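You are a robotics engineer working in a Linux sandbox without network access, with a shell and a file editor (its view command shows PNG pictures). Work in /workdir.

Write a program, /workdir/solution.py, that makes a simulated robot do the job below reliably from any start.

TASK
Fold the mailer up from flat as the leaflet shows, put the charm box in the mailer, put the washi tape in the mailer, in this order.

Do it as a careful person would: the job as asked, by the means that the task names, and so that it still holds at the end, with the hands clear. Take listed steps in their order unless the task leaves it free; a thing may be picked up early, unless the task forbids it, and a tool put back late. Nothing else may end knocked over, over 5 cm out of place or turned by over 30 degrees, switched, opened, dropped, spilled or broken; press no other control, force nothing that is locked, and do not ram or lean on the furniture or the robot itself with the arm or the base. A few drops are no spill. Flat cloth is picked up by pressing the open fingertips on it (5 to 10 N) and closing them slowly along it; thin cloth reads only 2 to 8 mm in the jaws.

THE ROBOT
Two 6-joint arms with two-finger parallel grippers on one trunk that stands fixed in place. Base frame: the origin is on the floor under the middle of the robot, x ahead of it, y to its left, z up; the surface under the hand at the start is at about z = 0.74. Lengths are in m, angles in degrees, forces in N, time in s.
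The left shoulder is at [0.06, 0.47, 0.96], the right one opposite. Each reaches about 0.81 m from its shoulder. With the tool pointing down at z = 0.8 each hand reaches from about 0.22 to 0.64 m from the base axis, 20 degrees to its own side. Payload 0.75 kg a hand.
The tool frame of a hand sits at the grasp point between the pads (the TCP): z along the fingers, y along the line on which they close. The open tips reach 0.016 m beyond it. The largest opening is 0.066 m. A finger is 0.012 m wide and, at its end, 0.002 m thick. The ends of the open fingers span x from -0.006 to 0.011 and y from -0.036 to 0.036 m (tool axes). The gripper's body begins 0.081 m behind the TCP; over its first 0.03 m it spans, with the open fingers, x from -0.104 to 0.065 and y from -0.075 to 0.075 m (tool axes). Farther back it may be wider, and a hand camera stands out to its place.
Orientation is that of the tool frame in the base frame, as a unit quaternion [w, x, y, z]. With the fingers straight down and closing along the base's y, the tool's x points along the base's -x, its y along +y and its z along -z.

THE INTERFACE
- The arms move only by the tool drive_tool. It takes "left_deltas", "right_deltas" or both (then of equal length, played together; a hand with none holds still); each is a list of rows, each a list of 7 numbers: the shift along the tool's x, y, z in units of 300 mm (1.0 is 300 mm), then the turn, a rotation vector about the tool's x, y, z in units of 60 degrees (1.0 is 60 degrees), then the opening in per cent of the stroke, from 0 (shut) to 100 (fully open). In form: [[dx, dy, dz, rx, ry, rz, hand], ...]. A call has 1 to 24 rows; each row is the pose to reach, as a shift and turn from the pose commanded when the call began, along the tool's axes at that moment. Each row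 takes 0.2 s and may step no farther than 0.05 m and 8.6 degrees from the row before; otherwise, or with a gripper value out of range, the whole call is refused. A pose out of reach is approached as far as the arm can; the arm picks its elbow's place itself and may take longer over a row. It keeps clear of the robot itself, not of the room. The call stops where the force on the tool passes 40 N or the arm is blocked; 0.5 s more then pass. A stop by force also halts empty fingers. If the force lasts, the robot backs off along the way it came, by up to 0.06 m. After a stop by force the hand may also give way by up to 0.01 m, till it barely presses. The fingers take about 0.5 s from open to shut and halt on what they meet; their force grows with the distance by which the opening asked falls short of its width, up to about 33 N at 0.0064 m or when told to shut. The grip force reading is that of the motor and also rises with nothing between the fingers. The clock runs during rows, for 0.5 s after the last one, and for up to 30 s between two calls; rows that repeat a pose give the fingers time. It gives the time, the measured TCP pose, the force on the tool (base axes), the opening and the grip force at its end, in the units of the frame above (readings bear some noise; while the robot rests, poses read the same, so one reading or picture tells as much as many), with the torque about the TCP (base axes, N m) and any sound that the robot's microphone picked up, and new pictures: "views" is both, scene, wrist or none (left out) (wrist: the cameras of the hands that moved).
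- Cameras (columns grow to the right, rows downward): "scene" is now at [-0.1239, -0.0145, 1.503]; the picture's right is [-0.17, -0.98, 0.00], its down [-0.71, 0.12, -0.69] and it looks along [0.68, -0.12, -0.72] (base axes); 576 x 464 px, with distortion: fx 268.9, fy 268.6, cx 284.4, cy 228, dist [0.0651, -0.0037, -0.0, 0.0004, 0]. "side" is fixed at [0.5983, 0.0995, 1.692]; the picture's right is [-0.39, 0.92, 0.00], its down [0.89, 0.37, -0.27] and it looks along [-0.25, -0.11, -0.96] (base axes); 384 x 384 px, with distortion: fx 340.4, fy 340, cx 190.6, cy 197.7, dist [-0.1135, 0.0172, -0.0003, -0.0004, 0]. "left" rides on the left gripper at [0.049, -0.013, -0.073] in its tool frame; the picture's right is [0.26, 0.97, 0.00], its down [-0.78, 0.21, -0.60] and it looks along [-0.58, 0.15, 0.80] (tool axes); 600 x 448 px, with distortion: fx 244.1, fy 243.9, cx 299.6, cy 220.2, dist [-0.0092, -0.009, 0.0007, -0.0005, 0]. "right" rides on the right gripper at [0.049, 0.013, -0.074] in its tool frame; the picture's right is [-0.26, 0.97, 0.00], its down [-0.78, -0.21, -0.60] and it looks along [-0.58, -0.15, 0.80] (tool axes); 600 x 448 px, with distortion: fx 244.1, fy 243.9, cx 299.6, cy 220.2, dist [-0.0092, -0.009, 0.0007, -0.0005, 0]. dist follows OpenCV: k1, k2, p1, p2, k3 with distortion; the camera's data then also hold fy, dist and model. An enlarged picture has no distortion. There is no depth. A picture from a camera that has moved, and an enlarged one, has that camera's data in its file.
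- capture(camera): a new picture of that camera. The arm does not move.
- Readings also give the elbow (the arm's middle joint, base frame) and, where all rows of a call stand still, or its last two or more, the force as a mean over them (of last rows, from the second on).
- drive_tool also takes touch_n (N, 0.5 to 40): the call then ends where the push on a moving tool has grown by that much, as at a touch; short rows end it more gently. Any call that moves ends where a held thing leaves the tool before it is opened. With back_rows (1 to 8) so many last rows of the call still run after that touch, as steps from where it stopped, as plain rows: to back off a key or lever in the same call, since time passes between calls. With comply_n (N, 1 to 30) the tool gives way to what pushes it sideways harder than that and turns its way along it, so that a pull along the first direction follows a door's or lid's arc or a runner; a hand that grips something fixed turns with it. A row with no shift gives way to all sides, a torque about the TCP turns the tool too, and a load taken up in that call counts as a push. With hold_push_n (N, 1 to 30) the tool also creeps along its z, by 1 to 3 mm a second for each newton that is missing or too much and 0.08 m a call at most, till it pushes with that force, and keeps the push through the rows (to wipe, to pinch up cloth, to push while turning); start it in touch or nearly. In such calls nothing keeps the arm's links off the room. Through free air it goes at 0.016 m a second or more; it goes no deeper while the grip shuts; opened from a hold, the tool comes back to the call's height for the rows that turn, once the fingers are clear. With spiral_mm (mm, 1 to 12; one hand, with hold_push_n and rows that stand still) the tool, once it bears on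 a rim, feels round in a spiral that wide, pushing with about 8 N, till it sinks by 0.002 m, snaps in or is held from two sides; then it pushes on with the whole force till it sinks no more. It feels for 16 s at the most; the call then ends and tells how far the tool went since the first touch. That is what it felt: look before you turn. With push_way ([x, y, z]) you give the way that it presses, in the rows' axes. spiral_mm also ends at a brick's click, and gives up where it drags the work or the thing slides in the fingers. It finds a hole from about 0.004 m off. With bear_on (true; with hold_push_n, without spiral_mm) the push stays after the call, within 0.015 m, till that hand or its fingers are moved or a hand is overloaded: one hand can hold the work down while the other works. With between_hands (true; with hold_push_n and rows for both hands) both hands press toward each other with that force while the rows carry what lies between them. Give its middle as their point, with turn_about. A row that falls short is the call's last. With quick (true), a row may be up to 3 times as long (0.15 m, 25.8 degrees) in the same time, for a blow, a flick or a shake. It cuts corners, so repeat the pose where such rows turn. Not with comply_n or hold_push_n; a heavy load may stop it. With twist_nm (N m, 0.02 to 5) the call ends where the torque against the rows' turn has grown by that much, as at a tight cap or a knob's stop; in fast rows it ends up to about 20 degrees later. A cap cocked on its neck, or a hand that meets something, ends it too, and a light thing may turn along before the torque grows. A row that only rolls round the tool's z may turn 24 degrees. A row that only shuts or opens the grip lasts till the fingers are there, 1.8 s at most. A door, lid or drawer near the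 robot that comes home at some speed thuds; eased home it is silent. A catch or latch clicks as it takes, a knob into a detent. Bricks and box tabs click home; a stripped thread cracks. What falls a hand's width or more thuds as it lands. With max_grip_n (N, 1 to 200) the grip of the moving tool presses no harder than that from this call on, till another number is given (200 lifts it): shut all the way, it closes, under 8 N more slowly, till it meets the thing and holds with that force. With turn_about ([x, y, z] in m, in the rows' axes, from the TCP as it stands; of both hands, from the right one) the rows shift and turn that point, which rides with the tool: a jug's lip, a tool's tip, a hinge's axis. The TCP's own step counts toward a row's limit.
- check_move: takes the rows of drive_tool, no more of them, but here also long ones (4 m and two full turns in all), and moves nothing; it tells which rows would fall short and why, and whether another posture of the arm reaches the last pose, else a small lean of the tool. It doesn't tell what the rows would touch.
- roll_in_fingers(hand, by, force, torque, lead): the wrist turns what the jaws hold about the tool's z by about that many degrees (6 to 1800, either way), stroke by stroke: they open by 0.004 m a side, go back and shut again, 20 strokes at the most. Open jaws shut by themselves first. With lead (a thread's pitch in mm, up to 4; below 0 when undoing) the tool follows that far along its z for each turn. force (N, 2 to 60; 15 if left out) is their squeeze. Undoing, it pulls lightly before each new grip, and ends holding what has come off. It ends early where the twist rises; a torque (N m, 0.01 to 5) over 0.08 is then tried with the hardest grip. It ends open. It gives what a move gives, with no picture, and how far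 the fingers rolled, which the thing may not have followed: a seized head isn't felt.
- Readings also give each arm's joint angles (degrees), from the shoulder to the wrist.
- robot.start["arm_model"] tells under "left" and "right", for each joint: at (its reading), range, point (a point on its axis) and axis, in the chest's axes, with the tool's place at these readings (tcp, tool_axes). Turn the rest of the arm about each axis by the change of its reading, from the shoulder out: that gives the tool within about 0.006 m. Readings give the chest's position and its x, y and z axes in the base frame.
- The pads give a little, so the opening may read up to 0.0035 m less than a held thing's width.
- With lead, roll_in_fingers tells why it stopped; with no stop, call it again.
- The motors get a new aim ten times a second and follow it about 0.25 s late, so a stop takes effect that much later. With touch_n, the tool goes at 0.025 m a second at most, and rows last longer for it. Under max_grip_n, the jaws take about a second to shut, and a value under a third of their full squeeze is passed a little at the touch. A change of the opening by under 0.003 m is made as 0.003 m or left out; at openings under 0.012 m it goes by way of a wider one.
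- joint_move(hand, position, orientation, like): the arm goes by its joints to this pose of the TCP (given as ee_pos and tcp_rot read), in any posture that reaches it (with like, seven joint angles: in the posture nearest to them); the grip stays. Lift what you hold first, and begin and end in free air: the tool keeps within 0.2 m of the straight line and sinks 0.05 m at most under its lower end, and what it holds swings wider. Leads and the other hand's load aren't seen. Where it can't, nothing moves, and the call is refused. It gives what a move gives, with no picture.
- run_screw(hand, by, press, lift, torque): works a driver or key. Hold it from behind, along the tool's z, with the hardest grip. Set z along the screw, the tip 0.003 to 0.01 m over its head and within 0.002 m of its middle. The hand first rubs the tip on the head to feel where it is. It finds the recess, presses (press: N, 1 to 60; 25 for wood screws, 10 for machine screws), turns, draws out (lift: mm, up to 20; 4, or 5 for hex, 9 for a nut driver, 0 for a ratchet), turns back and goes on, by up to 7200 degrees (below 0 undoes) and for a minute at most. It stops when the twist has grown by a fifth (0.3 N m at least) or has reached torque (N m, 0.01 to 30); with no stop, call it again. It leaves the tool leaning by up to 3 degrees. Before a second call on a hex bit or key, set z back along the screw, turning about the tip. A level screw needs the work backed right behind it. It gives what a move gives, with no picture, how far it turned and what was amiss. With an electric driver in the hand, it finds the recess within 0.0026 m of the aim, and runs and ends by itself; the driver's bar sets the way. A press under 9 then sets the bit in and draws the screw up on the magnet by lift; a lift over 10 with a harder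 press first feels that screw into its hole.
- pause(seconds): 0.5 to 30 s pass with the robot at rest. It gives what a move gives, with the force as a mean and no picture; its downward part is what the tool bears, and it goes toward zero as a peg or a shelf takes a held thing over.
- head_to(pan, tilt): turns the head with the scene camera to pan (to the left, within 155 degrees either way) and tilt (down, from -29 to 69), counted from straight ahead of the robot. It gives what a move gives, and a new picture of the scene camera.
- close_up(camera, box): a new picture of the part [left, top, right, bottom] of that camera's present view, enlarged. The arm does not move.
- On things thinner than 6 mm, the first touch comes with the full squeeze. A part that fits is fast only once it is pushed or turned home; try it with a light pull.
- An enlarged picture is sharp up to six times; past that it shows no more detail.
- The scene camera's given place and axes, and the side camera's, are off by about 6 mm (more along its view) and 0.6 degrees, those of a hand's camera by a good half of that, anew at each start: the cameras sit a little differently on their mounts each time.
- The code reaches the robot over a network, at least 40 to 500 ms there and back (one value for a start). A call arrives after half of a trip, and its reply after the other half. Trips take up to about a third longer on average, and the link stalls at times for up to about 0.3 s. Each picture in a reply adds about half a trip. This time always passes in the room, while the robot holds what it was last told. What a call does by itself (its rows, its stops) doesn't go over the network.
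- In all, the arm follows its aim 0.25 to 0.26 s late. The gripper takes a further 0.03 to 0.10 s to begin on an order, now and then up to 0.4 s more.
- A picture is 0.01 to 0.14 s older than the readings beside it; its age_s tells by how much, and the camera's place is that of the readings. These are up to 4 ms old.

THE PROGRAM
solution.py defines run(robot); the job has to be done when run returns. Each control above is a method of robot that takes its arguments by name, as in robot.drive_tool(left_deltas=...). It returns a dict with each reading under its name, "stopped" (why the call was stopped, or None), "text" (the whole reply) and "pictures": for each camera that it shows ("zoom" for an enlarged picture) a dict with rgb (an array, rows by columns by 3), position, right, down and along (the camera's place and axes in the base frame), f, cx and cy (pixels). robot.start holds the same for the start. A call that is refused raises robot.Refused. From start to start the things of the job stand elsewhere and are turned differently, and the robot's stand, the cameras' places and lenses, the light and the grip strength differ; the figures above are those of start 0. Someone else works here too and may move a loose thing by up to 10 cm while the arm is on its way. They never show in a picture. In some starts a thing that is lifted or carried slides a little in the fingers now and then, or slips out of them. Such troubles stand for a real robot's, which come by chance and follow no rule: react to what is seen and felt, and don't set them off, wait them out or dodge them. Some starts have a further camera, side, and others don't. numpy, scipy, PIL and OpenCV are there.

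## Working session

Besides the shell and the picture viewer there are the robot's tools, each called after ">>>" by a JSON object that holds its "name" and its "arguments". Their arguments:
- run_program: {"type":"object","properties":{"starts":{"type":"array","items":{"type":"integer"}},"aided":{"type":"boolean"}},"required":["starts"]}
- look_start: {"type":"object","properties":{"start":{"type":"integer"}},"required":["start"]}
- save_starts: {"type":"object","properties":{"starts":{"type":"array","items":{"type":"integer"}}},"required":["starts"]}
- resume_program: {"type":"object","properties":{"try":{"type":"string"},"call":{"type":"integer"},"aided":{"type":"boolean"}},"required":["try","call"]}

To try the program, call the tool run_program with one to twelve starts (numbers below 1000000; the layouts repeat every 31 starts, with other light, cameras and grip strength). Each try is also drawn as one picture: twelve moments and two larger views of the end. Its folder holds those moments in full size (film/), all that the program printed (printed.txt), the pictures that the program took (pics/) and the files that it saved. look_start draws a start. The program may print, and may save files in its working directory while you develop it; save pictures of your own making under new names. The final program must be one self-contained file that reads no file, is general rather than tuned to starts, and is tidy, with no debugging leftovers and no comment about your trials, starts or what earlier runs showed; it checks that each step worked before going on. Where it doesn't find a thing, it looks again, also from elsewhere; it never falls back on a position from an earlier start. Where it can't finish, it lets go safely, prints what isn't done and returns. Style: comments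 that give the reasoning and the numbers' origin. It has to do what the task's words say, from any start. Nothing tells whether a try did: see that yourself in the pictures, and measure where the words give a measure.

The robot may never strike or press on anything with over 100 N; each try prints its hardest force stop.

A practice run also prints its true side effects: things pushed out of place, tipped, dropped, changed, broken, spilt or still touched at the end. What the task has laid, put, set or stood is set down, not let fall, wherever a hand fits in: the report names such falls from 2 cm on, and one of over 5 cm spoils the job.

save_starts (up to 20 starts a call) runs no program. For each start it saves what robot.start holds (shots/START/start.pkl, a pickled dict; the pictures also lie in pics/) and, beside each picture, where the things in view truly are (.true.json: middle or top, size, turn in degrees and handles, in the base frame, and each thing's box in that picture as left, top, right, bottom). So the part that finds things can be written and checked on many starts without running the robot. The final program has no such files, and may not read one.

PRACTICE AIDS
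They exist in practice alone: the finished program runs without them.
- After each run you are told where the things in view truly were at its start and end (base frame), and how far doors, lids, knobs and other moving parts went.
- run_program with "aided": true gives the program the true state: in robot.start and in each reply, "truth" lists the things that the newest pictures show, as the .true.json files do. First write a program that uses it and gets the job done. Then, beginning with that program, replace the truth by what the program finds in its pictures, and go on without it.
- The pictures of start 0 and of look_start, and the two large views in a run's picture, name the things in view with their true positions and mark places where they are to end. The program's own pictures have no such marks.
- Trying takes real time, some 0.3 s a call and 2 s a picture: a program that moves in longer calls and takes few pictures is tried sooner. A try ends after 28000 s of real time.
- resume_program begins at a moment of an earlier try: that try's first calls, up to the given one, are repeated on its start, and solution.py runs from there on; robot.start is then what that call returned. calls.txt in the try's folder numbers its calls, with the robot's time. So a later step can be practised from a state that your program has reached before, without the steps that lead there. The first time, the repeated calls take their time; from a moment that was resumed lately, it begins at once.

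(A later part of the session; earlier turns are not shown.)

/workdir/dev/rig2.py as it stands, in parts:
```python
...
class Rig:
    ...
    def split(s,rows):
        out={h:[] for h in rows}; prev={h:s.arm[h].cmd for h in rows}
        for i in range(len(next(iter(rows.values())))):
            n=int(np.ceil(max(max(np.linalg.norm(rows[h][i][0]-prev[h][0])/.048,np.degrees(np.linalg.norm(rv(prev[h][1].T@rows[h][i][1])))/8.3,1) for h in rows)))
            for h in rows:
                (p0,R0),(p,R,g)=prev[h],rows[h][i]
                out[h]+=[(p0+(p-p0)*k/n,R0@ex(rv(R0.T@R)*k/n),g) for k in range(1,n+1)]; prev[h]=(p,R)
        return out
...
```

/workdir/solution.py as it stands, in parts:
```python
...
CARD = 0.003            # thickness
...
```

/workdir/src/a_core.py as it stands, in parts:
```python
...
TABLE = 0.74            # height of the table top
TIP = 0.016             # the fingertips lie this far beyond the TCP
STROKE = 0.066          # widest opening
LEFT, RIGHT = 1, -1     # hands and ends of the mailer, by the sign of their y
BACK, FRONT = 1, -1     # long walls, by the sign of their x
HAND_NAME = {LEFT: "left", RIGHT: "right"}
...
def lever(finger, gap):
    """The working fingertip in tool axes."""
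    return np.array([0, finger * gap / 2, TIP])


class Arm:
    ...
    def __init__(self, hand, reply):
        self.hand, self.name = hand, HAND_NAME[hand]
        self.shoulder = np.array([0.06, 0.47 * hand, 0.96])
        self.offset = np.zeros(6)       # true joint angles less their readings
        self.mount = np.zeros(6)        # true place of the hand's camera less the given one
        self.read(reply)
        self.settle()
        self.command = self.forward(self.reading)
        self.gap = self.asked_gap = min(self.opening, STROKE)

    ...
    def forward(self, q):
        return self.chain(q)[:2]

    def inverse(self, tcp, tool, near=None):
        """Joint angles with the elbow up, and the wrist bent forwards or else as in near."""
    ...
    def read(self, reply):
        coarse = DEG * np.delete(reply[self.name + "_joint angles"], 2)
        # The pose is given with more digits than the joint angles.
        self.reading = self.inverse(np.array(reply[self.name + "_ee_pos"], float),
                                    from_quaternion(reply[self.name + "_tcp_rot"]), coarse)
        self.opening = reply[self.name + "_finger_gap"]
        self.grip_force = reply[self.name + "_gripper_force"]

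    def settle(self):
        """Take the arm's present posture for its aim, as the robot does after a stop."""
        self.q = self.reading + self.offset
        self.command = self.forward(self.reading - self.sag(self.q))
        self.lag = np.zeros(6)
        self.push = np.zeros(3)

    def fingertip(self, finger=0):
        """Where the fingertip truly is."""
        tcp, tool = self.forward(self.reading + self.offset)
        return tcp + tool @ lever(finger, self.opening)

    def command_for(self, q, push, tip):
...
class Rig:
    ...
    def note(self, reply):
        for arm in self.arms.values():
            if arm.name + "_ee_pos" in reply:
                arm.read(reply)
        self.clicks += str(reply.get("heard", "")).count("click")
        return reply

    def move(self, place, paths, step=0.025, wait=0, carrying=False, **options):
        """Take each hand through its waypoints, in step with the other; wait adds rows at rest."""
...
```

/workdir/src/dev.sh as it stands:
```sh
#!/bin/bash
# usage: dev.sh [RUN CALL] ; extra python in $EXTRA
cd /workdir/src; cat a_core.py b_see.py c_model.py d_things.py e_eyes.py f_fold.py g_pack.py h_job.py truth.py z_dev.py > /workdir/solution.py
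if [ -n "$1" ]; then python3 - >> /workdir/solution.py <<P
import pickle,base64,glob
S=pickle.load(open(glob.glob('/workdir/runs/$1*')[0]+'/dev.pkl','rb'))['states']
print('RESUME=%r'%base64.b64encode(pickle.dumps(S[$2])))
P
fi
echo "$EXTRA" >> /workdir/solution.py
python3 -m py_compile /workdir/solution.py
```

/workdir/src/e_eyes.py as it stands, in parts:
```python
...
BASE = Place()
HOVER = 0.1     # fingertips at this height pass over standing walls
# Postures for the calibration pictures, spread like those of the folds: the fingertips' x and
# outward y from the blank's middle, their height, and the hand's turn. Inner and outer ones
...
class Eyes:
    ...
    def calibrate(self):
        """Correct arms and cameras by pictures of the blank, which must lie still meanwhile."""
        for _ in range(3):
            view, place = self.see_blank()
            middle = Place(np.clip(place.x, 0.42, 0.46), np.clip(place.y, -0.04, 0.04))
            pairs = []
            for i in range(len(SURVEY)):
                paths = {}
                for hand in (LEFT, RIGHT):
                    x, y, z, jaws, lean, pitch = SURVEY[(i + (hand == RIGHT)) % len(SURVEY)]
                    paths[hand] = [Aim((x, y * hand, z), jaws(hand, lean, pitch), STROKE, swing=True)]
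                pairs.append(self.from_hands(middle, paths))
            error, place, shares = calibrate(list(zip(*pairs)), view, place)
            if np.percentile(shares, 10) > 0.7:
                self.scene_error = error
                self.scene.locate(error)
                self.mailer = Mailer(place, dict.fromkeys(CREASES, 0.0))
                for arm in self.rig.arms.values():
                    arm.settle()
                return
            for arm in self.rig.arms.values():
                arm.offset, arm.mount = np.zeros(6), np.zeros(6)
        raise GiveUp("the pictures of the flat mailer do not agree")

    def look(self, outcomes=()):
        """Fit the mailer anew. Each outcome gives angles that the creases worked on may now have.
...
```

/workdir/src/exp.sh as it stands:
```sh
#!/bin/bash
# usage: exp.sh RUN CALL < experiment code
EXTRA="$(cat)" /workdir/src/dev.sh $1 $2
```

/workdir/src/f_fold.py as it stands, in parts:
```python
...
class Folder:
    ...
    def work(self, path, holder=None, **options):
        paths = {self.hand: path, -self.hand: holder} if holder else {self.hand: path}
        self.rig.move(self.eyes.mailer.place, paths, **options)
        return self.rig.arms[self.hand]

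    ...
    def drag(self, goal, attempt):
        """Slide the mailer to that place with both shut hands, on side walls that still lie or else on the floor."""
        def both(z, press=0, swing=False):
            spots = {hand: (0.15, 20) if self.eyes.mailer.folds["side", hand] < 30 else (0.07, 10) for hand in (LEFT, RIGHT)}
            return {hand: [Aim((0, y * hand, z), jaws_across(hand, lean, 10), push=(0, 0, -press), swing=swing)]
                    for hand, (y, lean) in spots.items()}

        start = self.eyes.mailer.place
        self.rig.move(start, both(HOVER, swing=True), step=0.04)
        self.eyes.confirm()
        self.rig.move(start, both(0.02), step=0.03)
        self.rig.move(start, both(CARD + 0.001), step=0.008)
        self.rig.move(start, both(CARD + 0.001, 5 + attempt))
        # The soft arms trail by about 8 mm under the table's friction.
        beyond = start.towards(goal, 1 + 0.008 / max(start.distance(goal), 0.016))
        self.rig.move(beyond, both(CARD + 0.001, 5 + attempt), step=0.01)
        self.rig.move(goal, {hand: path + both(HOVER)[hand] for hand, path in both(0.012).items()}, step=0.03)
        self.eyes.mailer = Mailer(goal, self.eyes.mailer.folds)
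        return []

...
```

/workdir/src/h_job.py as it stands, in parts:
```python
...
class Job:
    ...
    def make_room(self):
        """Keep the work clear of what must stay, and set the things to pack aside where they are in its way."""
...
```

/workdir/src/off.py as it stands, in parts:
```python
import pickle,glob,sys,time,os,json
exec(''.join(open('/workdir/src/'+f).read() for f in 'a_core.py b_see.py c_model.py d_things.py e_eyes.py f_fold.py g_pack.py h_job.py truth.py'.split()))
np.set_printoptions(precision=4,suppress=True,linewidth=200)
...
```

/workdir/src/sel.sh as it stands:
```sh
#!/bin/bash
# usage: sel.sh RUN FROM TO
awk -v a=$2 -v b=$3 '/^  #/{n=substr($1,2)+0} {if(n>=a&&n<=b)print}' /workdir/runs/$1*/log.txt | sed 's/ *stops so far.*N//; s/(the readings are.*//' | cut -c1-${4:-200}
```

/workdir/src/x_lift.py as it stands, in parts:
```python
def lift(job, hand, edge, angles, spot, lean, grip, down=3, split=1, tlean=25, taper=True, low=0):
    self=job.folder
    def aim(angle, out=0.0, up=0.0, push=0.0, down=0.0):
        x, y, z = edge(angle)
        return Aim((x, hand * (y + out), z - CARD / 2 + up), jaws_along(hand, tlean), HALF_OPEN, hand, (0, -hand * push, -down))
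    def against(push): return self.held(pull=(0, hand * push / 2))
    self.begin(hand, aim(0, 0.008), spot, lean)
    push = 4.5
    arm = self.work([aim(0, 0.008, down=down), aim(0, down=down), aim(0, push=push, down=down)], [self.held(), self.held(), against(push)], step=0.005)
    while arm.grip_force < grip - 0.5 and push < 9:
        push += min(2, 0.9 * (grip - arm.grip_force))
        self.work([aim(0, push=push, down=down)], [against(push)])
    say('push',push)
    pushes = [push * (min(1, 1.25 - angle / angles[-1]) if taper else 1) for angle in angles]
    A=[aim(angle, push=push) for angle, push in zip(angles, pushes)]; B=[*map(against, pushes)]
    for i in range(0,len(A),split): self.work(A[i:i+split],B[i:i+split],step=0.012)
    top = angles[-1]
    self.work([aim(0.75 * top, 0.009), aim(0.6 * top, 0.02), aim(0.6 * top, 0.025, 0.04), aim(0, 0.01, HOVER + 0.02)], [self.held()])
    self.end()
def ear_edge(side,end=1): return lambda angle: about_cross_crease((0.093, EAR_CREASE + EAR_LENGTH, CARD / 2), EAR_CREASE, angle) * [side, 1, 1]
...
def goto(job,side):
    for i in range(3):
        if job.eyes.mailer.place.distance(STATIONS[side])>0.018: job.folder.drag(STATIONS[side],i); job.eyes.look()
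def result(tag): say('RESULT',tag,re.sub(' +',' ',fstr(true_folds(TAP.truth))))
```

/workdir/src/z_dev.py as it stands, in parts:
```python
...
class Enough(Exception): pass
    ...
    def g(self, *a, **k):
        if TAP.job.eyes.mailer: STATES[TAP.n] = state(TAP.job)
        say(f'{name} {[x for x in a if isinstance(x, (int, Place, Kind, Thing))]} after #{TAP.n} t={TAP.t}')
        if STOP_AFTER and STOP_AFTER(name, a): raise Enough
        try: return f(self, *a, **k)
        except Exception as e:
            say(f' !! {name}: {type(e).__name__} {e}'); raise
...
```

```bash
cd /workdir/src; sed -i 's/runs\/$1\*\/log/runs\/$1*\/log/' sel.sh; ./sel.sh 050_start0 190 195 170; ./sel.sh 050_start0 136 141 170;  ./sel.sh 050_start0 143 149 170; for s in 2 3; do grep -A5 "^fold_wall \[-1" /workdir/runs/050_start$s/log.txt | grep "1[0-9]r.* 1[3-6][0-9] \|2[0-9]r" | sed 's/ *stops so far.*//' | cut -c1-170; done
```

```text
  #190 t=395 17r L(-124 40 114) e(-5 -0 -1) g45.0/0.0 F6 R(10 -46 107) e(-5 4 -3) g0.0/0.0 F7   84   17 | -35  -35    9    1 |  -0    0    1    0
 conf #191 (464.6 -1.4 -5.2) wrong 0.003 cpu 0.1 err(0.2 -2.4 -0.1)
  #192 t=398 11r L(-126 43 10) e(-7 3 -4) g45.1/0.1 F5 R(12 -46 4) e(-3 4 1) g0.0/0.0 F21   84   12 | -35  -35    9    1 |   0    0    1    0
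  #193 t=403 21r L(-7 35 30) e(-13 -5 6) g47.2/7.5 F38 R(14 -48 3) e(-1 2 0) g0.0/0.1 F21   84  137 | -35  -35   -4   -5 |   0    0    0    0
  #194 t=406 12r L(-74 41 110) e(-5 1 -3) g45.0/0.0 F4 R(14 -48 4) e(-1 2 1) g0.0/0.1 F23   84   73 | -35  -35    5   -1 |   0    0    0    0
  #195 t=408 8r R(11 -46 117) e(-4 4 -3) g0.0/0.1 F3   84   73 | -35  -35    5   -1 |  -0    0    0    0
  #136 t=283 16r L(66 38 106) e(-2 -2 -4) g45.0/0.1 F7 R(-13 -53 113) e(2 -3 3) g0.0/25.6 F6   81    1 | -31  -31    0    1 |   0    1    1    0 
 conf #137 (400.4 28.6 7.3) wrong 0.004 cpu 0.1 err(1.4 -2.0 -0.1)
  #138 t=286 11r L(66 39 42) e(-1 -1 -4) g45.0/0.0 F2 R(-12 -52 3) e(3 -2 0) g0.0/25.8 F16   81    1 | -31  -31    0    1 |   0    1    1    0 
  #139 t=290 14r L(-1 43 24) e(5 3 0) g44.9/0.1 F5 R(-13 -51 4) e(2 -1 1) g0.0/0.1 F6  158    1 | -71  -71    0    1 |   0    0    1    0 stopped in row 13 (right hand): 
 !! fold_wall: Blocked stopped in row 13 (right hand): the force on the tool passed its limit at 40 N 
withdraw [] after #139 t=289.6
  #140 t=292 9r L(-2 45 125) e(-1 1 -5) g56.9/0.0 F3 R(-15 -52 129) e(-2 -1 -1) g0.0/0.2 F4   86    1 | -35  -35    0    1 |  -0   -0    1    0
  #141 t=296 17r L(-1 199 138) e(-1 -1 -2) g0.0/23.6 F6 R(-1 -202 137) e(-1 -2 -3) g0.0/0.1 F6   86  nan | -35  -35    0    1 |  -0   -0    1    0
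 LOOK #142 (365.6 20.6 15.5) wrong 0.003 cpu 1.7 err(0.6 -2.4 -0.1)
     est    86    1 | -37  -36    1    2 |   0    0    3    0
     true   86  nan | -35  -35    0    1 |  -0   -0    1    0
drag [Place(x=0.457, y=0, yaw=-6), 0] after #142 t=296.3
  #143 t=300 6r L(-1 152 97) e(-1 2 -3) g0.0/24.6 F1 R(0 -152 96) e(0 -2 -4) g0.0/0.0 F6   86    1 | -35  -35    0    1 |  -0   -0    1    0
 conf #144 (366.0 20.6 15.3) wrong 0.004 cpu 0.1 err(1.0 -2.4 -0.3)
  #145 t=302 3r L(-2 154 18) e(-2 4 -2) g0.0/24.2 F3 R(-2 -150 15) e(-2 -0 -5) g0.0/0.1 F2   86    1 | -35  -35    0    1 |  -0   -0    1    0
  #146 t=303 2r L(-3 153 5) e(-3 3 1) g0.0/23.9 F20 R(0 -153 6) e(0 -3 2) g0.3/1.3 F17   85    1 | -35  -35    0    1 |   0   -0    1    0
  #147 t=304 2r L(-2 153 5) e(-2 3 1) g0.0/24.2 F29 R(1 -153 5) e(1 -3 1) g0.2/0.6 F19   85    1 | -35  -35    0    1 |  -0   -0    1    1
  #148 t=305 16r L(7 147 6) e(-138 55 2) g0.0/0.1 F6 R(4 -159 6) e(-25 26 2) g0.0/0.1 F3   85    1 | -35  -35    0    1 |  -0   -0    1    1 stopped in row 3 (left hand):
 !! drag: Blocked stopped in row 3 (left hand): the force on the tool passed its limit at 40 N 
withdraw [] after #148 t=305.1
  #149 t=308 9r L(3 150 129) e(-4 3 -1) g0.0/0.1 F3 R(2 -157 129) e(-2 2 -1) g0.0/0.1 F3   85    1 | -35  -35    0    1 |  -0   -0    1    1
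  #152 t=384 21r L(-4 38 26) e(-10 -2 2) g46.4/4.4 F28 R(17 -50 2) e(2 0 -1) g0.0/23.2 F19   88  151 | -38  -38  -41  -41 |   0    0    1    0
  #160 t=409 14r L(6 45 20) e(1 5 -4) g46.4/4.1 F27 R(15 -50 2) e(0 0 -1) g0.0/22.4 F20   88  161 | -38  -38  -78  -78 |   1    0    1    0
  #140 t=288 21r L(-2 36 20) e(-7 -4 -4) g45.9/3.3 F23 R(17 -51 4) e(2 -1 1) g0.0/21.4 F23   86  161 | -37  -37  -75  -75 |   0    0    1    0
  #148 t=309 14r L(0 43 20) e(-5 3 -4) g47.6/4.9 F31 R(18 -50 4) e(3 -0 1) g0.0/21.8 F18   86  162 | -37  -37  -79  -79 |   0    0    1    0
```

```bash
cd /workdir/src; for s in 1 7; do ./sel.sh 055_start$s 2 24 100 | grep " L(.* R("; echo; done
```

```text
  #2 t=4 6r L(401 250 278) e(1 -0 8) g66.0/0.1 F7 R(401 -249 280) e(1 1 10) g66.0/0.0 F7 
  #5 t=7 8r L(373 248 167) e(3 -2 7) g66.0/0.0 F5 R(362 -75 110) e(2 5 10) g66.0/0.0 F3 
  #6 t=10 14r L(363 158 107) e(3 -2 7) g66.0/0.0 F5 R(354 -166 110) e(4 4 10) g66.0/0.0 F5 
  #7 t=14 14r L(355 248 109) e(5 -2 9) g66.0/0.0 F5 R(403 -56 101) e(3 4 11) g66.0/0.1 F6 
  #8 t=17 7r L(405 138 96) e(5 -2 6) g66.0/0.1 F5 R(353 -176 101) e(3 4 11) g66.0/0.1 F6 
  #9 t=20 9r L(355 258 96) e(5 -2 6) g66.0/0.0 F6 R(453 -97 111) e(3 3 11) g66.0/0.1 F7 
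  #10 t=24 18r L(454 178 110) e(4 -2 10) g66.0/0.0 F6 R(463 -165 100) e(3 5 10) g66.0/0.1 F8 
  #11 t=29 18r L(465 249 100) e(5 -1 10) g66.0/0.0 F8 R(482 -85 114) e(2 5 14) g66.0/0.0 F9 
  #12 t=31 7r L(485 168 111) e(5 -2 11) g66.0/0.0 F7 R(422 -159 190) e(2 1 10) g66.0/0.0 F9 
  #13 t=33 5r L(423 238 191) e(3 -2 11) g66.0/0.0 F7 R(423 -54 102) e(3 6 12) g66.0/0.0 F9 
  #14 t=36 8r L(425 137 99) e(5 -3 9) g66.0/0.1 F6 R(362 -156 110) e(2 4 10) g66.0/0.1 F7 
  #15 t=38 7r L(363 238 108) e(3 -2 8) g66.0/0.1 F5 R(383 -89 131) e(3 1 11) g66.0/0.2 F8 
  #16 t=42 16r L(385 169 128) e(5 -1 8) g66.0/0.0 F6 R(372 -167 169) e(2 3 9) g66.0/0.0 F6 
  #17 t=50 15r L(-82 148 270) e(2 -2 -0) g66.0/0.1 F3 R(191 -272 274) e(0 -4 4) g66.0/0.1 F3  0 0 | 
  #20 t=51 1r L(-82 148 271) e(2 -3 1) g66.0/0.0 F3 R(192 -272 276) e(1 -4 6) g66.0/0.2 F3  0 0 | 0 

  #2 t=3 4r L(401 250 279) e(1 -0 9) g66.0/0.0 F7 R(402 -251 279) e(2 -1 9) g66.0/0.0 F6 
  #5 t=5 8r L(373 238 172) e(3 -3 12) g66.0/0.1 F3 R(361 -85 111) e(1 5 11) g66.0/0.2 F2 
  #6 t=9 14r L(365 147 109) e(5 -3 9) g66.0/0.1 F5 R(354 -177 109) e(4 3 9) g66.0/0.0 F6 
  #7 t=12 14r L(354 237 108) e(4 -4 8) g66.0/0.1 F5 R(404 -67 102) e(4 3 12) g66.0/0.1 F6 
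  #8 t=15 8r L(404 125 100) e(4 -5 10) g66.0/0.2 F5 R(354 -187 100) e(4 3 10) g66.0/0.0 F5 
  #9 t=18 9r L(352 248 98) e(2 -3 8) g66.0/0.0 F5 R(453 -108 110) e(3 2 10) g66.0/0.1 F6 
  #10 t=22 18r L(454 166 109) e(4 -4 9) g66.0/0.0 F5 R(463 -176 100) e(3 4 10) g66.0/0.0 F7 
  #11 t=26 18r L(464 236 99) e(4 -4 9) g66.0/0.0 F7 R(482 -96 111) e(2 4 11) g66.0/0.1 F10 
  #12 t=28 7r L(484 157 111) e(4 -4 11) g66.0/0.0 F6 R(423 -168 189) e(3 1 9) g66.0/0.1 F9 
  #13 t=30 5r L(423 229 191) e(3 -1 11) g66.0/0.1 F7 R(422 -64 101) e(2 6 11) g66.0/0.1 F7 
  #14 t=32 7r L(423 126 102) e(3 -4 12) g66.0/0.1 F6 R(364 -165 110) e(4 5 10) g66.0/0.0 F6 
  #15 t=34 7r L(363 226 110) e(3 -4 10) g66.0/0.1 F6 R(383 -97 129) e(3 3 9) g66.0/0.0 F8 
  #16 t=38 16r L(384 158 128) e(4 -3 8) g66.0/0.1 F7 R(373 -176 170) e(3 4 10) g66.0/0.1 F6 
  #17 t=45 16r L(-8 222 271) e(2 -3 1) g66.0/0.0 F2 R(42 -276 272) e(-2 -4 2) g66.0/0.1 F4  nan 0 | 
  #20 t=46 1r L(-9 222 271) e(1 -3 1) g66.0/0.0 F3 R(43 -276 273) e(-1 -4 3) g66.0/0.1 F3  nan 0 | 0
```

```bash
cd /workdir/src; python3 - <<'P'
import re
s=open('a_core.py').read()
s=s.replace('''        self.settle()
        self.command = self.forward(self.reading)
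        self.gap =''','''        self.settle()
        self.gap =''')
s=s.replace('''    def fingertip(self, finger=0):
        """Where the fingertip truly is."""
        tcp, tool = self.forward(self.reading + self.offset)
        return tcp + tool @ lever(finger, self.opening)
''','''    def anchor(self):
        """Rows count from the commanded pose, which no reading gives: infer it from where the free arm rests."""
        miss = self.reading + self.offset - self.q
        # Only a part of it is taken, as the friction adds a millimetre of chance.
        self.command = self.forward(self.inverse(*self.command, self.q) + 0.6 * miss)

    def fingertip(self, finger=0):
        """Where the fingertip truly is."""
        tcp, tool = self.forward(self.reading + self.offset)
        return tcp + tool @ lever(finger, self.opening)
''')
s=s.replace('''            else:
                return reply
''','''            else:
                for arm in map(self.arms.get, rows):
                    if arm.fingertip()[2] > TABLE + 0.8 * HOVER:
                        arm.anchor()
                return reply
''')
s=s.replace('''STROKE = 0.066          # widest opening
''','''STROKE = 0.066          # widest opening
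HOVER = 0.1             # fingertips at this height pass over standing walls
''')
open('a_core.py','w').write(s)
s=open('e_eyes.py').read()
s=s.replace('''HOVER = 0.1     # fingertips at this height pass over standing walls
''','')
s=s.replace('''                    arm.settle()
                return
''','''                    arm.q = arm.q + arm.offset
                return
''')
open('e_eyes.py','w').write(s)
s=open('f_fold.py').read()
s=s.replace('''        self.rig.move(start, both(CARD + 0.001), step=0.008)
        self.rig.move(start, both(CARD + 0.001, 5 + attempt))
''','''        touch = CARD + 0.0025       # a leaning finger touches with its corner
        self.rig.move(start, both(touch), step=0.008)
        self.rig.move(start, both(touch, 6 + attempt))
''').replace("both(CARD + 0.001, 5 + attempt), step=0.01)","both(touch, 6 + attempt), step=0.01)")
open('f_fold.py','w').write(s)
s=open('x_lift.py').read()
s=s.replace("for i in range(0,len(A),split): self.work(A[i:i+split],B[i:i+split],step=0.012)","for i in range(0,len(A),split): self.work(A[i:i+split],B[i:i+split],step=step)").replace("low=0):","step=0.012):")
open('x_lift.py','w').write(s)
P
(cat x_lift.py; cat <<'E'
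def experiment(job):
    job.eyes.calibrate(); job.make_room(); job.eyes.look()
    for side in (1,-1):
        goto(job,side)
        for end in (1,-1):
            lift(job,end,ear_edge(side),(0, 2, 4, 6, 9, 12, 15, 18, 21, 24, 28, 32),(0.093*side,0.05),35,5.5,down=4,taper=False,split=1)
            job.eyes.look([{('ear',side,end):20}]); result((side,end))
    for end in (1,-1):
        lift(job,end,side_edge,(0, 0.7, 1.4, 2, 3, 4, 5.5, 7, 9, 11, 13, 16, 19, 22, 25, 28),(0,0.045),14,4.5,down=4,taper=False,split=1)
        job.eyes.look([{('side',end):20}]); result(('side',end))
E
) | ./exp.sh; cat /tmp/t20.py; cat off.py
```

```text
exec(open('/workdir/src/off.py').read())
for name in sys.argv[1:]:
  R=Run(name)
  for f in R.fits:
    if 'guesses' in f and len(f['views'])>1:
        V=[R.view(m) for m in f['views']]
        m,w=fit_mailer(V,[unplain(g) for g in f['guesses']],f['creases']); T=true_folds(f['truth'])
        e=max(abs(m.folds[c]-T[c]) if T[c]==T[c] else 0 for c in CREASES); e0=max(abs(f['result'][1][c]-T[c]) if T[c]==T[c] else 0 for c in CREASES)
        if e>5 or e0>5: print(name,f['views'][0]['n'],f'{w:.3f} old {e0:.0f} new {e:.0f}',fstr(m.folds),'T',fstr(T))
import pickle,glob,sys,time,os,json
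exec(''.join(open('/workdir/src/'+f).read() for f in 'a_core.py b_see.py c_model.py d_things.py e_eyes.py f_fold.py g_pack.py h_job.py truth.py'.split()))
np.set_printoptions(precision=4,suppress=True,linewidth=200)
from PIL import Image
_start=pickle.load(open('/workdir/shots/2/start.pkl','rb'))
class Run:
    def __init__(s,name):
        s.dir=glob.glob(f'/workdir/runs/{name}*')[0] if not os.path.isdir(f'/workdir/runs/{name}') else f'/workdir/runs/{name}'
        s.__dict__.update(pickle.load(open(s.dir+'/dev.pkl','rb')))
        pre=sorted({f.split('_')[0] for f in os.listdir(s.dir+'/pics')},key=int)
        ns=[n for n,name,k,r in s.calls if name in('head_to','close_up','capture') or k.get('views','none')!='none']
        s.pic=dict(zip(ns[::-1],pre[::-1]))
    def file(s,n,cam): return f'{s.dir}/pics/{s.pic[n]}_{cam}.png'
    def files(s,*ns): return [f for n in ns if n in s.pic for f in sorted(glob.glob(f'{s.dir}/pics/{s.pic[n]}_*.png'))]
    def view(s,m):
        f=s.file(m['n'],HAND_NAME[m['hand']] if m['hand'] else 'zoom'); p=json.load(open(f[:-3]+'json')); p['rgb']=np.array(Image.open(f).convert('RGB'))
        arm=None
        if m['hand']: arm=Arm(m['hand'],_start); arm.reading=m['reading']; arm.offset=m['offset']
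        return View(p,m['error'],arm)
def unplain(m): return Mailer(Place(*m[0]),dict(m[1]))
```

>>> {"name": "run_program", "arguments": {"starts": [2,7], "aided": true}}

```text
start 2: the program ran to its end; ended at 348 s after 197 calls; force stops 0; side effects: none; picture: runs/056_start2/film.png
truly, at the start (base frame, m): mailer middle [0.482, -0.019, 0.741], turned -91.0 degrees; charm box middle [0.616, 0.357, 0.753], turned 58.0 degrees; mailer inside top [0.486, -0.019, 0.743], turned -91.0 degrees; washi tape middle [0.471, -0.331, 0.75], turned 118.0 degrees; mailer right front ear middle [0.382, -0.151, 0.741], turned to 0.0 degrees (shut 90.0, open 0.0); mailer right outer wall middle [0.479, -0.159, 0.741], turned to 0.0 degrees (shut 90.0, open 0.0); mailer right wall top middle [0.478, -0.193, 0.741], turned to 0.0 degrees (shut 90.0, open 0.0); mailer front wall middle [0.384, -0.016, 0.741], turned to 0.0 degrees (shut 90.0, open 0.0); mailer right inner wall middle [0.477, -0.228, 0.741], turned to 0.0 degrees (shut 90.0, open 0.0); mailer right back ear middle [0.576, -0.156, 0.741], turned to 0.0 degrees (shut 90.0, open 0.0); sequin pot middle [0.58, -0.33, 0.759], turned -90.0 degrees; mailer left front ear middle [0.389, 0.119, 0.741], turned to 0.0 degrees (shut 90.0, open 0.0); mailer back wall middle [0.581, -0.021, 0.741], turned to 0.0 degrees (shut 90.0, open 0.0)
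truly, at the end (base frame, m): mailer middle [0.451, 0.007, 0.741], turned -93.0 degrees; charm box middle [0.616, 0.357, 0.753], turned 58.0 degrees; mailer inside top [0.455, 0.007, 0.743], turned -93.0 degrees; washi tape middle [0.471, -0.331, 0.75], turned 118.0 degrees; mailer left inner wall middle [0.462, 0.216, 0.744], turned to -1.5 degrees (shut 90.0, open 0.0); mailer right inner wall middle [0.441, -0.202, 0.742], turned to -0.3 degrees (shut 90.0, open 0.0); mailer right wall top middle [0.443, -0.168, 0.742], turned to -0.4 degrees (shut 90.0, open 0.0); mailer left wall top middle [0.46, 0.181, 0.742], turned to 4.4 degrees (shut 90.0, open 0.0); mailer left outer wall middle [0.458, 0.147, 0.742], turned to 0.1 degrees (shut 90.0, open 0.0); mailer right outer wall middle [0.444, -0.133, 0.742], turned to 0.6 degrees (shut 90.0, open 0.0); mailer left front ear middle [0.361, 0.145, 0.75], turned to 17.0 degrees (shut 90.0, open 0.0); mailer right front ear middle [0.348, -0.122, 0.75], turned to 17.4 degrees (shut 90.0, open 0.0); mailer right back ear middle [0.541, -0.133, 0.742], turned to 1.8 degrees (shut 90.0, open 0.0); mailer left back ear middle [0.555, 0.137, 0.743], turned to 3.6 degrees (shut 90.0, open 0.0); sequin pot middle [0.58, -0.33, 0.759], turned -90.0 degrees; mailer front wall middle [0.353, 0.012, 0.742], turned to 0.1 degrees (shut 90.0, open 0.0)
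truly, parts that move: mailer right front ear turns from 90 (shut) to 0 (open) degrees: 0 at the start, 0 to 42.9 on the way, 17.4 at the end; mailer right outer wall turns from 90 (shut) to 0 (open) degrees: 0 at the start, -0.1 to 2.6 on the way, 0.6 at the end; mailer right wall top turns from 90 (shut) to 0 (open) degrees: 0 at the start, -0.4 to 8.3 on the way, -0.4 at the end; mailer front wall turns from 90 (shut) to 0 (open) degrees: 0 at the start, 0 to 0.1 on the way, 0.1 at the end; mailer right inner wall turns from 90 (shut) to 0 (open) degrees: 0 at the start, -0.3 to 8.1 on the way, -0.3 at the end; mailer right back ear turns from 90 (shut) to 0 (open) degrees: 0 at the start, 0 to 13.4 on the way, 1.8 at the end; mailer left front ear turns from 90 (shut) to 0 (open) degrees: 0 at the start, 0 to 41.5 on the way, 17 at the end; mailer back wall turns from 90 (shut) to 0 (open) degrees: 0 at the start, 0 to 0.1 on the way, 0 at the end

start 7: the program ran to its end; ended at 293 s after 202 calls; force stops 0; side effects: none; picture: runs/056_start7/film.png
truly, at the start (base frame, m): mailer middle [0.391, 0.027, 0.741], turned -96.0 degrees; charm box middle [0.479, 0.331, 0.753], turned -153.0 degrees; mailer inside top [0.394, 0.026, 0.743], turned -96.0 degrees; washi tape middle [0.432, -0.339, 0.75], turned -108.0 degrees; mailer left outer wall middle [0.405, 0.166, 0.741], turned to 0.0 degrees (shut 90.0, open 0.0); mailer left wall top middle [0.409, 0.2, 0.741], turned to 0.0 degrees (shut 90.0, open 0.0); mailer left inner wall middle [0.413, 0.235, 0.741], turned to 0.0 degrees (shut 90.0, open 0.0); mailer left front ear middle [0.309, 0.171, 0.741], turned to 0.0 degrees (shut 90.0, open 0.0); mailer left back ear middle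 [0.501, 0.15, 0.741], turned to 0.0 degrees (shut 90.0, open 0.0); mailer right wall top middle [0.372, -0.147, 0.741], turned to 0.0 degrees (shut 90.0, open 0.0); mailer right outer wall middle [0.376, -0.113, 0.741], turned to 0.0 degrees (shut 90.0, open 0.0); mailer front wall middle [0.293, 0.037, 0.741], turned to 0.0 degrees (shut 90.0, open 0.0); mailer right inner wall middle [0.368, -0.181, 0.741], turned to 0.0 degrees (shut 90.0, open 0.0); mailer right front ear middle [0.28, -0.097, 0.741], turned to 0.0 degrees (shut 90.0, open 0.0); mailer back wall middle [0.488, 0.016, 0.741], turned to 0.0 degrees (shut 90.0, open 0.0); mailer right back ear middle [0.472, -0.118, 0.741], turned to 0.0 degrees (shut 90.0, open 0.0)
truly, at the end (base frame, m): mailer middle [0.469, -0.002, 0.741], turned -96.0 degrees; charm box middle [0.48, 0.394, 0.753], turned -155.0 degrees; mailer inside top [0.473, -0.002, 0.743], turned -96.0 degrees; washi tape middle [0.432, -0.339, 0.75], turned -108.0 degrees; mailer left inner wall middle [0.491, 0.205, 0.754], turned to 4.8 degrees (shut 90.0, open 0.0); mailer right inner wall middle [0.447, -0.209, 0.746], turned to -1.5 degrees (shut 90.0, open 0.0); mailer left wall top middle [0.487, 0.172, 0.743], turned to 14.2 degrees (shut 90.0, open 0.0); mailer right wall top middle [0.45, -0.175, 0.742], turned to 8.1 degrees (shut 90.0, open 0.0); mailer left outer wall middle [0.484, 0.138, 0.742], turned to 0.1 degrees (shut 90.0, open 0.0); mailer right outer wall middle [0.454, -0.141, 0.742], turned to 0.1 degrees (shut 90.0, open 0.0); sequin pot middle [0.53, -0.28, 0.759], turned -90.0 degrees; mailer left front ear middle [0.387, 0.141, 0.751], turned to 18.8 degrees (shut 90.0, open 0.0); mailer right back ear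 middle [0.551, -0.143, 0.755], turned to 26.8 degrees (shut 90.0, open 0.0); mailer right front ear middle [0.359, -0.124, 0.75], turned to 17.4 degrees (shut 90.0, open 0.0); mailer left back ear middle [0.579, 0.122, 0.744], turned to 4.0 degrees (shut 90.0, open 0.0); mailer front wall middle [0.371, 0.009, 0.742], turned to 0.1 degrees (shut 90.0, open 0.0)
truly, parts that move: mailer left outer wall turns from 90 (shut) to 0 (open) degrees: 0 at the start, -0.1 to 3.9 on the way, 0.1 at the end; mailer left wall top turns from 90 (shut) to 0 (open) degrees: 0 at the start, 0 to 37.1 on the way, 14.2 at the end; mailer left inner wall turns from 90 (shut) to 0 (open) degrees: 0 at the start, 0 to 20.3 on the way, 4.8 at the end; mailer left front ear turns from 90 (shut) to 0 (open) degrees: 0 at the start, 0 to 45.4 on the way, 18.8 at the end; mailer left back ear turns from 90 (shut) to 0 (open) degrees: 0 at the start, 0 to 19.4 on the way, 4 at the end; mailer right wall top turns from 90 (shut) to 0 (open) degrees: 0 at the start, 0 to 30.4 on the way, 8.1 at the end; mailer right outer wall turns from 90 (shut) to 0 (open) degrees: 0 at the start, 0 to 14.9 on the way, 0.1 at the end; mailer front wall turns from 90 (shut) to 0 (open) degrees: 0 at the start, 0 to 0.1 on the way, 0.1 at the end
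```

```bash
cd /workdir/src; cat > /tmp/lf.py <<'P'
import re,sys
for d in sys.argv[1:]:
    L=open(f'/workdir/runs/{d}/log.txt').read().split('\n'); print('==',d)
    i=0
    while i<len(L):
        if L[i].startswith('push'):
            j=i-1; out=[]
            while not L[j].startswith('RESULT'):
                l=L[j]
                if re.match(r'  #\d+ t=\d+ [1-3]r',l):
                    H=re.findall(r'([LR])\((\S+) (\S+) (\S+)\) e\((\S+) (\S+) (\S+)\) g([\d.]+)/([\d.]+)',l)
                    h=[x for x in H if float(x[7])>20][0]
                    f=l.split('|'); 
                    out.append(f"z{h[3]}y{h[2]}g{h[8]}:"+','.join(x for x in (f[1].split()+f[2].split()[:4])[:8]))
                j+=1
            # keep only the columns that change
            cols=[o.split(':')[1].split(',') for o in out]
            keep=[k for k in range(8) if len({c[k].lstrip('-') for c in cols})>2]
            print(L[i],' '.join(o.split(':')[0]+':'+'/'.join(c[k] for k in keep) for o,c in zip(out,cols))); print('   ',L[j]); i=j
        i+=1
P
python3 /tmp/lf.py 056_start2 056_start7; ./sel.sh 056_start2 2 40 100 | grep " L(.* R(" | tail -22
```

```text
== 056_start2
push 9.92 z8y152g5.1:0 z8y151g6.2:0 z9y151g6.5:2 z12y151g6.1:4 z15y151g5.9:7 z22y149g5.8:13 z25y149g4.4:16 z29y147g4.0:20 z36y120g0.1:3 z40y120g0.1:3 z43y120g0.0:3 z47y118g0.0:3 z51y116g0.0:3
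    RESULT (1, 1)  nan 0 | 3 0 0 0 | 0 -0 0 0
push 10.39 z8y-150g5.3:0 z9y-150g6.7:1 z12y-150g5.4:4 z17y-150g5.5:8 z20y-149g5.3:11 z23y-149g4.6:13 z32y-106g0.1:2 z35y-108g0.0:2 z39y-107g0.1:2 z41y-108g0.1:2 z44y-108g0.1:2 z47y-107g0.0:2 z51y-104g0.0:2
    RESULT (1, -1)  nan 0 | 4 2 0 0 | 0 0 0 0
push 8.030000000000001 z8y154g5.1:0 z8y154g6.8:0 z8y154g5.5:1 z11y154g6.6:3 z13y154g6.5:5 z17y153g4.9:8 z21y152g4.8:13 z26y151g4.6:17 z29y150g5.0:20 z34y148g4.1:25 z38y147g4.1:29 z44y143g3.3:35 z50y139g3.2:42
    RESULT (-1, 1)  nan -0 | 4 2 17 0 | 0 0 1 0
push 9.13 z8y-150g4.4:0 z8y-150g5.0:0 z10y-150g5.3:2 z12y-150g4.3:4 z15y-150g5.2:6 z18y-150g3.9:10 z23y-149g4.2:14 z27y-147g5.0:18 z30y-147g3.7:21 z34y-145g4.5:25 z38y-143g3.2:29 z43y-140g3.6:35 z50y-135g2.1:43
    RESULT (-1, -1)  nan -0 | 4 2 17 17 | 0 -0 0 0
push 7.85 z8y223g4.5:0/0 z9y222g5.7:0/0 z15y222g4.7:2/2 z18y221g4.7:2/5 z21y221g4.4:2/8 z27y220g3.1:2/12 z32y218g3.0:1/20 z40y216g2.1:2/24 z45y214g2.5:4/26 z55y210g2.5:7/30 z64y203g1.3:8/37 z69y184g0.1:0/3 z80y177g0.1:0/3 z88y169g0.1:0/3 z93y175g0.2:0/3 z99y170g0.0:0/3 z105y162g0.1:0/3
    RESULT ('side', 1)  0 nan | 4 2 17 17 | 0 0 3 0
push 8.48 z8y-222g4.3:0/0 z9y-222g5.2:0/0 z12y-222g5.9:2/0 z16y-222g5.7:3/2 z19y-222g5.3:2/5 z26y-221g3.1:2/12 z30y-220g2.8:2/16 z39y-204g0.1:1/-1 z46y-200g0.1:1/-1 z53y-198g0.0:1/-1 z62y-193g0.1:1/-1 z69y-190g0.0:1/-1 z81y-181g0.0:1/-1 z85y-185g0.1:1/-1 z91y-181g0.0:1/-1 z98y-173g0.1:1/-1 z101y-164g0.2:1/-1
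    RESULT ('side', -1)  nan 0 | 4 2 17 17 | 0 1 3 -1
== 056_start7
push 9.76 z10y150g4.7:0 z11y150g5.6:0 z12y150g5.4:1 z16y150g4.6:5 z17y150g4.2:6 z22y149g4.7:11 z27y148g4.2:16 z31y147g4.4:19 z37y121g0.1:4 z40y119g0.1:4 z43y119g0.1:4 z46y118g0.0:4 z52y116g0.1:4
    RESULT (1, 1)  nan 0 | 4 0 0 0 | 0 0 1 1
push 9.74 z8y-151g5.7:0 z9y-151g5.4:1 z11y-151g6.4:2 z16y-151g6.3:7 z19y-150g5.4:10 z23y-150g4.9:14 z29y-148g3.6:19 z33y-146g4.3:24 z39y-144g3.6:29 z46y-140g2.9:37 z52y-135g1.4:44 z58y-129g0.6:52 z64y-121g0.0:60
    RESULT (1, -1)  nan 0 | 4 27 0 0 | 0 0 1 1
push 9.67 z9y152g4.3:0 z9y152g5.4:0 z12y152g6.3:2 z14y152g6.0:4 z16y152g5.9:6 z20y151g6.0:10 z24y150g6.2:13 z29y149g4.6:18 z32y148g4.2:21 z37y146g3.9:26 z41y144g3.6:31 z47y140g3.3:37 z54y134g3.0:45
    RESULT (-1, 1)  nan -0 | 4 27 19 0 | 0 0 1 1
push 9.13 z8y-151g5.0:0 z9y-150g6.1:0 z9y-151g5.9:0 z11y-151g6.1:2 z13y-151g4.9:4 z17y-150g4.3:8 z22y-150g5.2:12 z25y-149g4.9:16 z29y-147g3.7:20 z33y-146g3.9:23 z37y-144g4.4:28 z43y-141g3.9:34 z51y-135g2.3:43
    RESULT (-1, -1)  nan -0 | 4 27 19 17 | 0 0 1 1
push 9.38 z10y222g3.8:0/1 z11y221g5.5:0/1 z15y221g6.1:2/1 z18y221g5.2:2/3 z22y221g4.5:2/7 z27y220g3.6:1/13 z32y218g3.7:0/19 z39y215g3.5:0/27 z47y211g2.7:0/34 z57y203g1.4:-0/46 z66y195g1.3:1/55 z73y190g1.0:4/57 z83y173g0.0:-0/19 z83y175g0.0:0/19 z90y179g0.1:0/19 z98y173g0.1:0/19 z102y162g0.1:0/19
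    RESULT ('side', 1)  nan 0 | 4 27 19 17 | -0 0 19 1
push 8.48 z8y-223g4.3:0/0 z8y-223g5.4:0/0 z13y-223g5.6:2/0 z16y-223g5.1:3/2 z19y-222g5.0:2/6 z25y-222g4.0:1/14 z30y-219g4.7:-0/20 z38y-217g2.7:0/27 z46y-214g2.9:2/31 z56y-208g1.6:3/39 z65y-203g1.4:8/40 z72y-199g1.1:11/41 z82y-190g1.1:15/45 z84y-181g0.0:0/6 z91y-178g0.1:0/6 z97y-173g0.1:0/6 z100y-164g0.0:0/6
    RESULT ('side', -1)  nan 0 | 4 27 19 17 | 0 0 19 7
  #10 t=26 18r L(490 125 102) e(-0 -1 2) g66.1/0.0 F8 R(500 -224 88) e(-0 0 -2) g66.1/0.2 F5 
  #11 t=31 18r L(500 197 89) e(-0 1 -1) g66.1/0.0 F9 R(520 -143 103) e(0 2 3) g66.1/0.1 F9 
  #12 t=34 7r L(518 115 103) e(-2 -0 3) g66.1/0.1 F10 R(459 -213 177) e(-1 1 -3) g66.1/0.2 F8 
  #13 t=36 5r L(462 187 179) e(2 1 -1) g66.1/0.0 F9 R(459 -115 91) e(-1 -1 1) g66.1/0.1 F6 
  #14 t=39 7r L(460 85 88) e(0 -0 -2) g66.1/0.0 F8 R(400 -217 100) e(-0 -2 -0) g66.1/0.0 F7 
  #15 t=42 8r L(401 185 102) e(1 -1 2) g66.1/0.0 F7 R(422 -143 118) e(2 1 -2) g66.1/0.1 F8 
  #16 t=46 16r L(419 118 119) e(-1 2 -1) g66.1/0.1 F9 R(410 -224 162) e(-0 -0 2) g66.1/0.1 F7 
  #17 t=54 16r L(-96 271 271) e(0 0 1) g66.1/0.0 F7 R(-75 -229 271) e(-0 -1 1) g66.1/0.1 F2  nan 0 |
  #20 t=56 1r L(-97 272 271) e(-1 1 1) g66.1/0.1 F7 R(-75 -229 273) e(1 -1 3) g66.1/0.1 F3  nan 0 | 
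  #24 t=63 17r L(2 197 139) e(2 -3 -1) g66.1/0.1 F5 R(-1 -198 137) e(-1 2 -3) g66.1/0.1 F3  nan 0 | 
  #26 t=66 6r L(1 151 98) e(1 1 -2) g0.0/22.5 F8 R(1 -151 96) e(1 -1 -4) g0.0/22.6 F6  nan 0 | 0 0 0
  #28 t=68 3r L(1 148 20) e(1 -2 -0) g0.0/22.9 F3 R(-1 -149 21) e(-1 1 1) g0.0/22.8 F2  0 0 | 0 0 0 
  #29 t=69 2r L(0 148 7) e(0 -2 1) g0.0/22.9 F3 R(-1 -149 6) e(-1 1 0) g0.0/22.9 F5  0 0 | 0 0 -0 0 
  #30 t=70 2r L(-1 149 5) e(-1 -1 -0) g0.0/22.4 F9 R(-1 -149 5) e(-1 1 -0) g0.0/22.7 F10  0 0 | 0 0 
  #31 t=74 13r L(-118 187 6) e(0 4 0) g0.0/22.7 F7 R(-67 -120 6) e(5 -7 0) g0.0/22.3 F6  0 0 | 0 0 0
  #32 t=76 5r L(-111 180 100) e(-0 -1 -0) g0.0/22.7 F3 R(-66 -116 101) e(1 0 1) g0.0/22.7 F4  0 0 | 
  #33 t=78 7r L(-1 198 141) e(-1 -2 1) g66.1/0.1 F5 R(-2 -200 140) e(-2 0 0) g66.1/0.0 F5  nan 0 | 0
  #35 t=82 6r L(-1 151 99) e(-1 1 -1) g0.0/22.5 F6 R(1 -152 100) e(1 -2 -0) g0.0/22.4 F5  0 0 | 0 0 
  #37 t=84 3r L(-2 152 21) e(-2 2 1) g0.0/23.0 F2 R(-1 -150 20) e(-1 -0 -0) g0.0/22.0 F2  0 0 | 0 0 
  #38 t=85 2r L(-4 153 6) e(-4 3 0) g0.0/22.2 F8 R(-2 -151 6) e(-2 -1 0) g0.0/21.5 F8  0 0 | 0 0 0 0
  #39 t=86 2r L(-3 152 5) e(-3 2 -0) g0.0/22.6 F14 R(-2 -151 5) e(-2 -1 -0) g0.0/21.8 F12  0 0 | 0 0
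  #40 t=88 3r L(-29 160 6) e(-0 4 0) g0.0/22.6 F5 R(-5 -148 5) e(3 -5 -0) g0.0/21.9 F11  0 0 | 0 0 0
```

```bash
cd /workdir/src; sed -i 's/jaws_along(hand, tlean), HALF_OPEN, hand/jaws_along(hand, tlean), gap, hand/; s/step=0.012):/step=0.012, gap=0.034):/' x_lift.py
(cat x_lift.py; cat <<'E'
def experiment(job):
    job.eyes.calibrate(); job.make_room(); job.eyes.look()
    for side in (1,-1):
        goto(job,side)
        for end in (1,-1):
            lift(job,end,ear_edge(side),(0, 2, 4, 6, 9, 12, 15, 18, 21, 24, 28, 32),(0.093*side,0.05),35,4.5,down=4,taper=False,split=3,tlean=9,gap=0.056)
            job.eyes.look([{('ear',side,end):20}]); result((side,end))
    for end in (1,-1):
        lift(job,end,side_edge,(0, 0.7, 1.4, 2, 3, 4, 5.5, 7, 9, 11, 13, 16, 19, 22, 25, 28),(0,0.045),14,4.5,down=4,taper=False,split=2,tlean=9,gap=0.056)
        job.eyes.look([{('side',end):20}]); result(('side',end))
E
) | ./exp.sh
```

```text
(no output)
```

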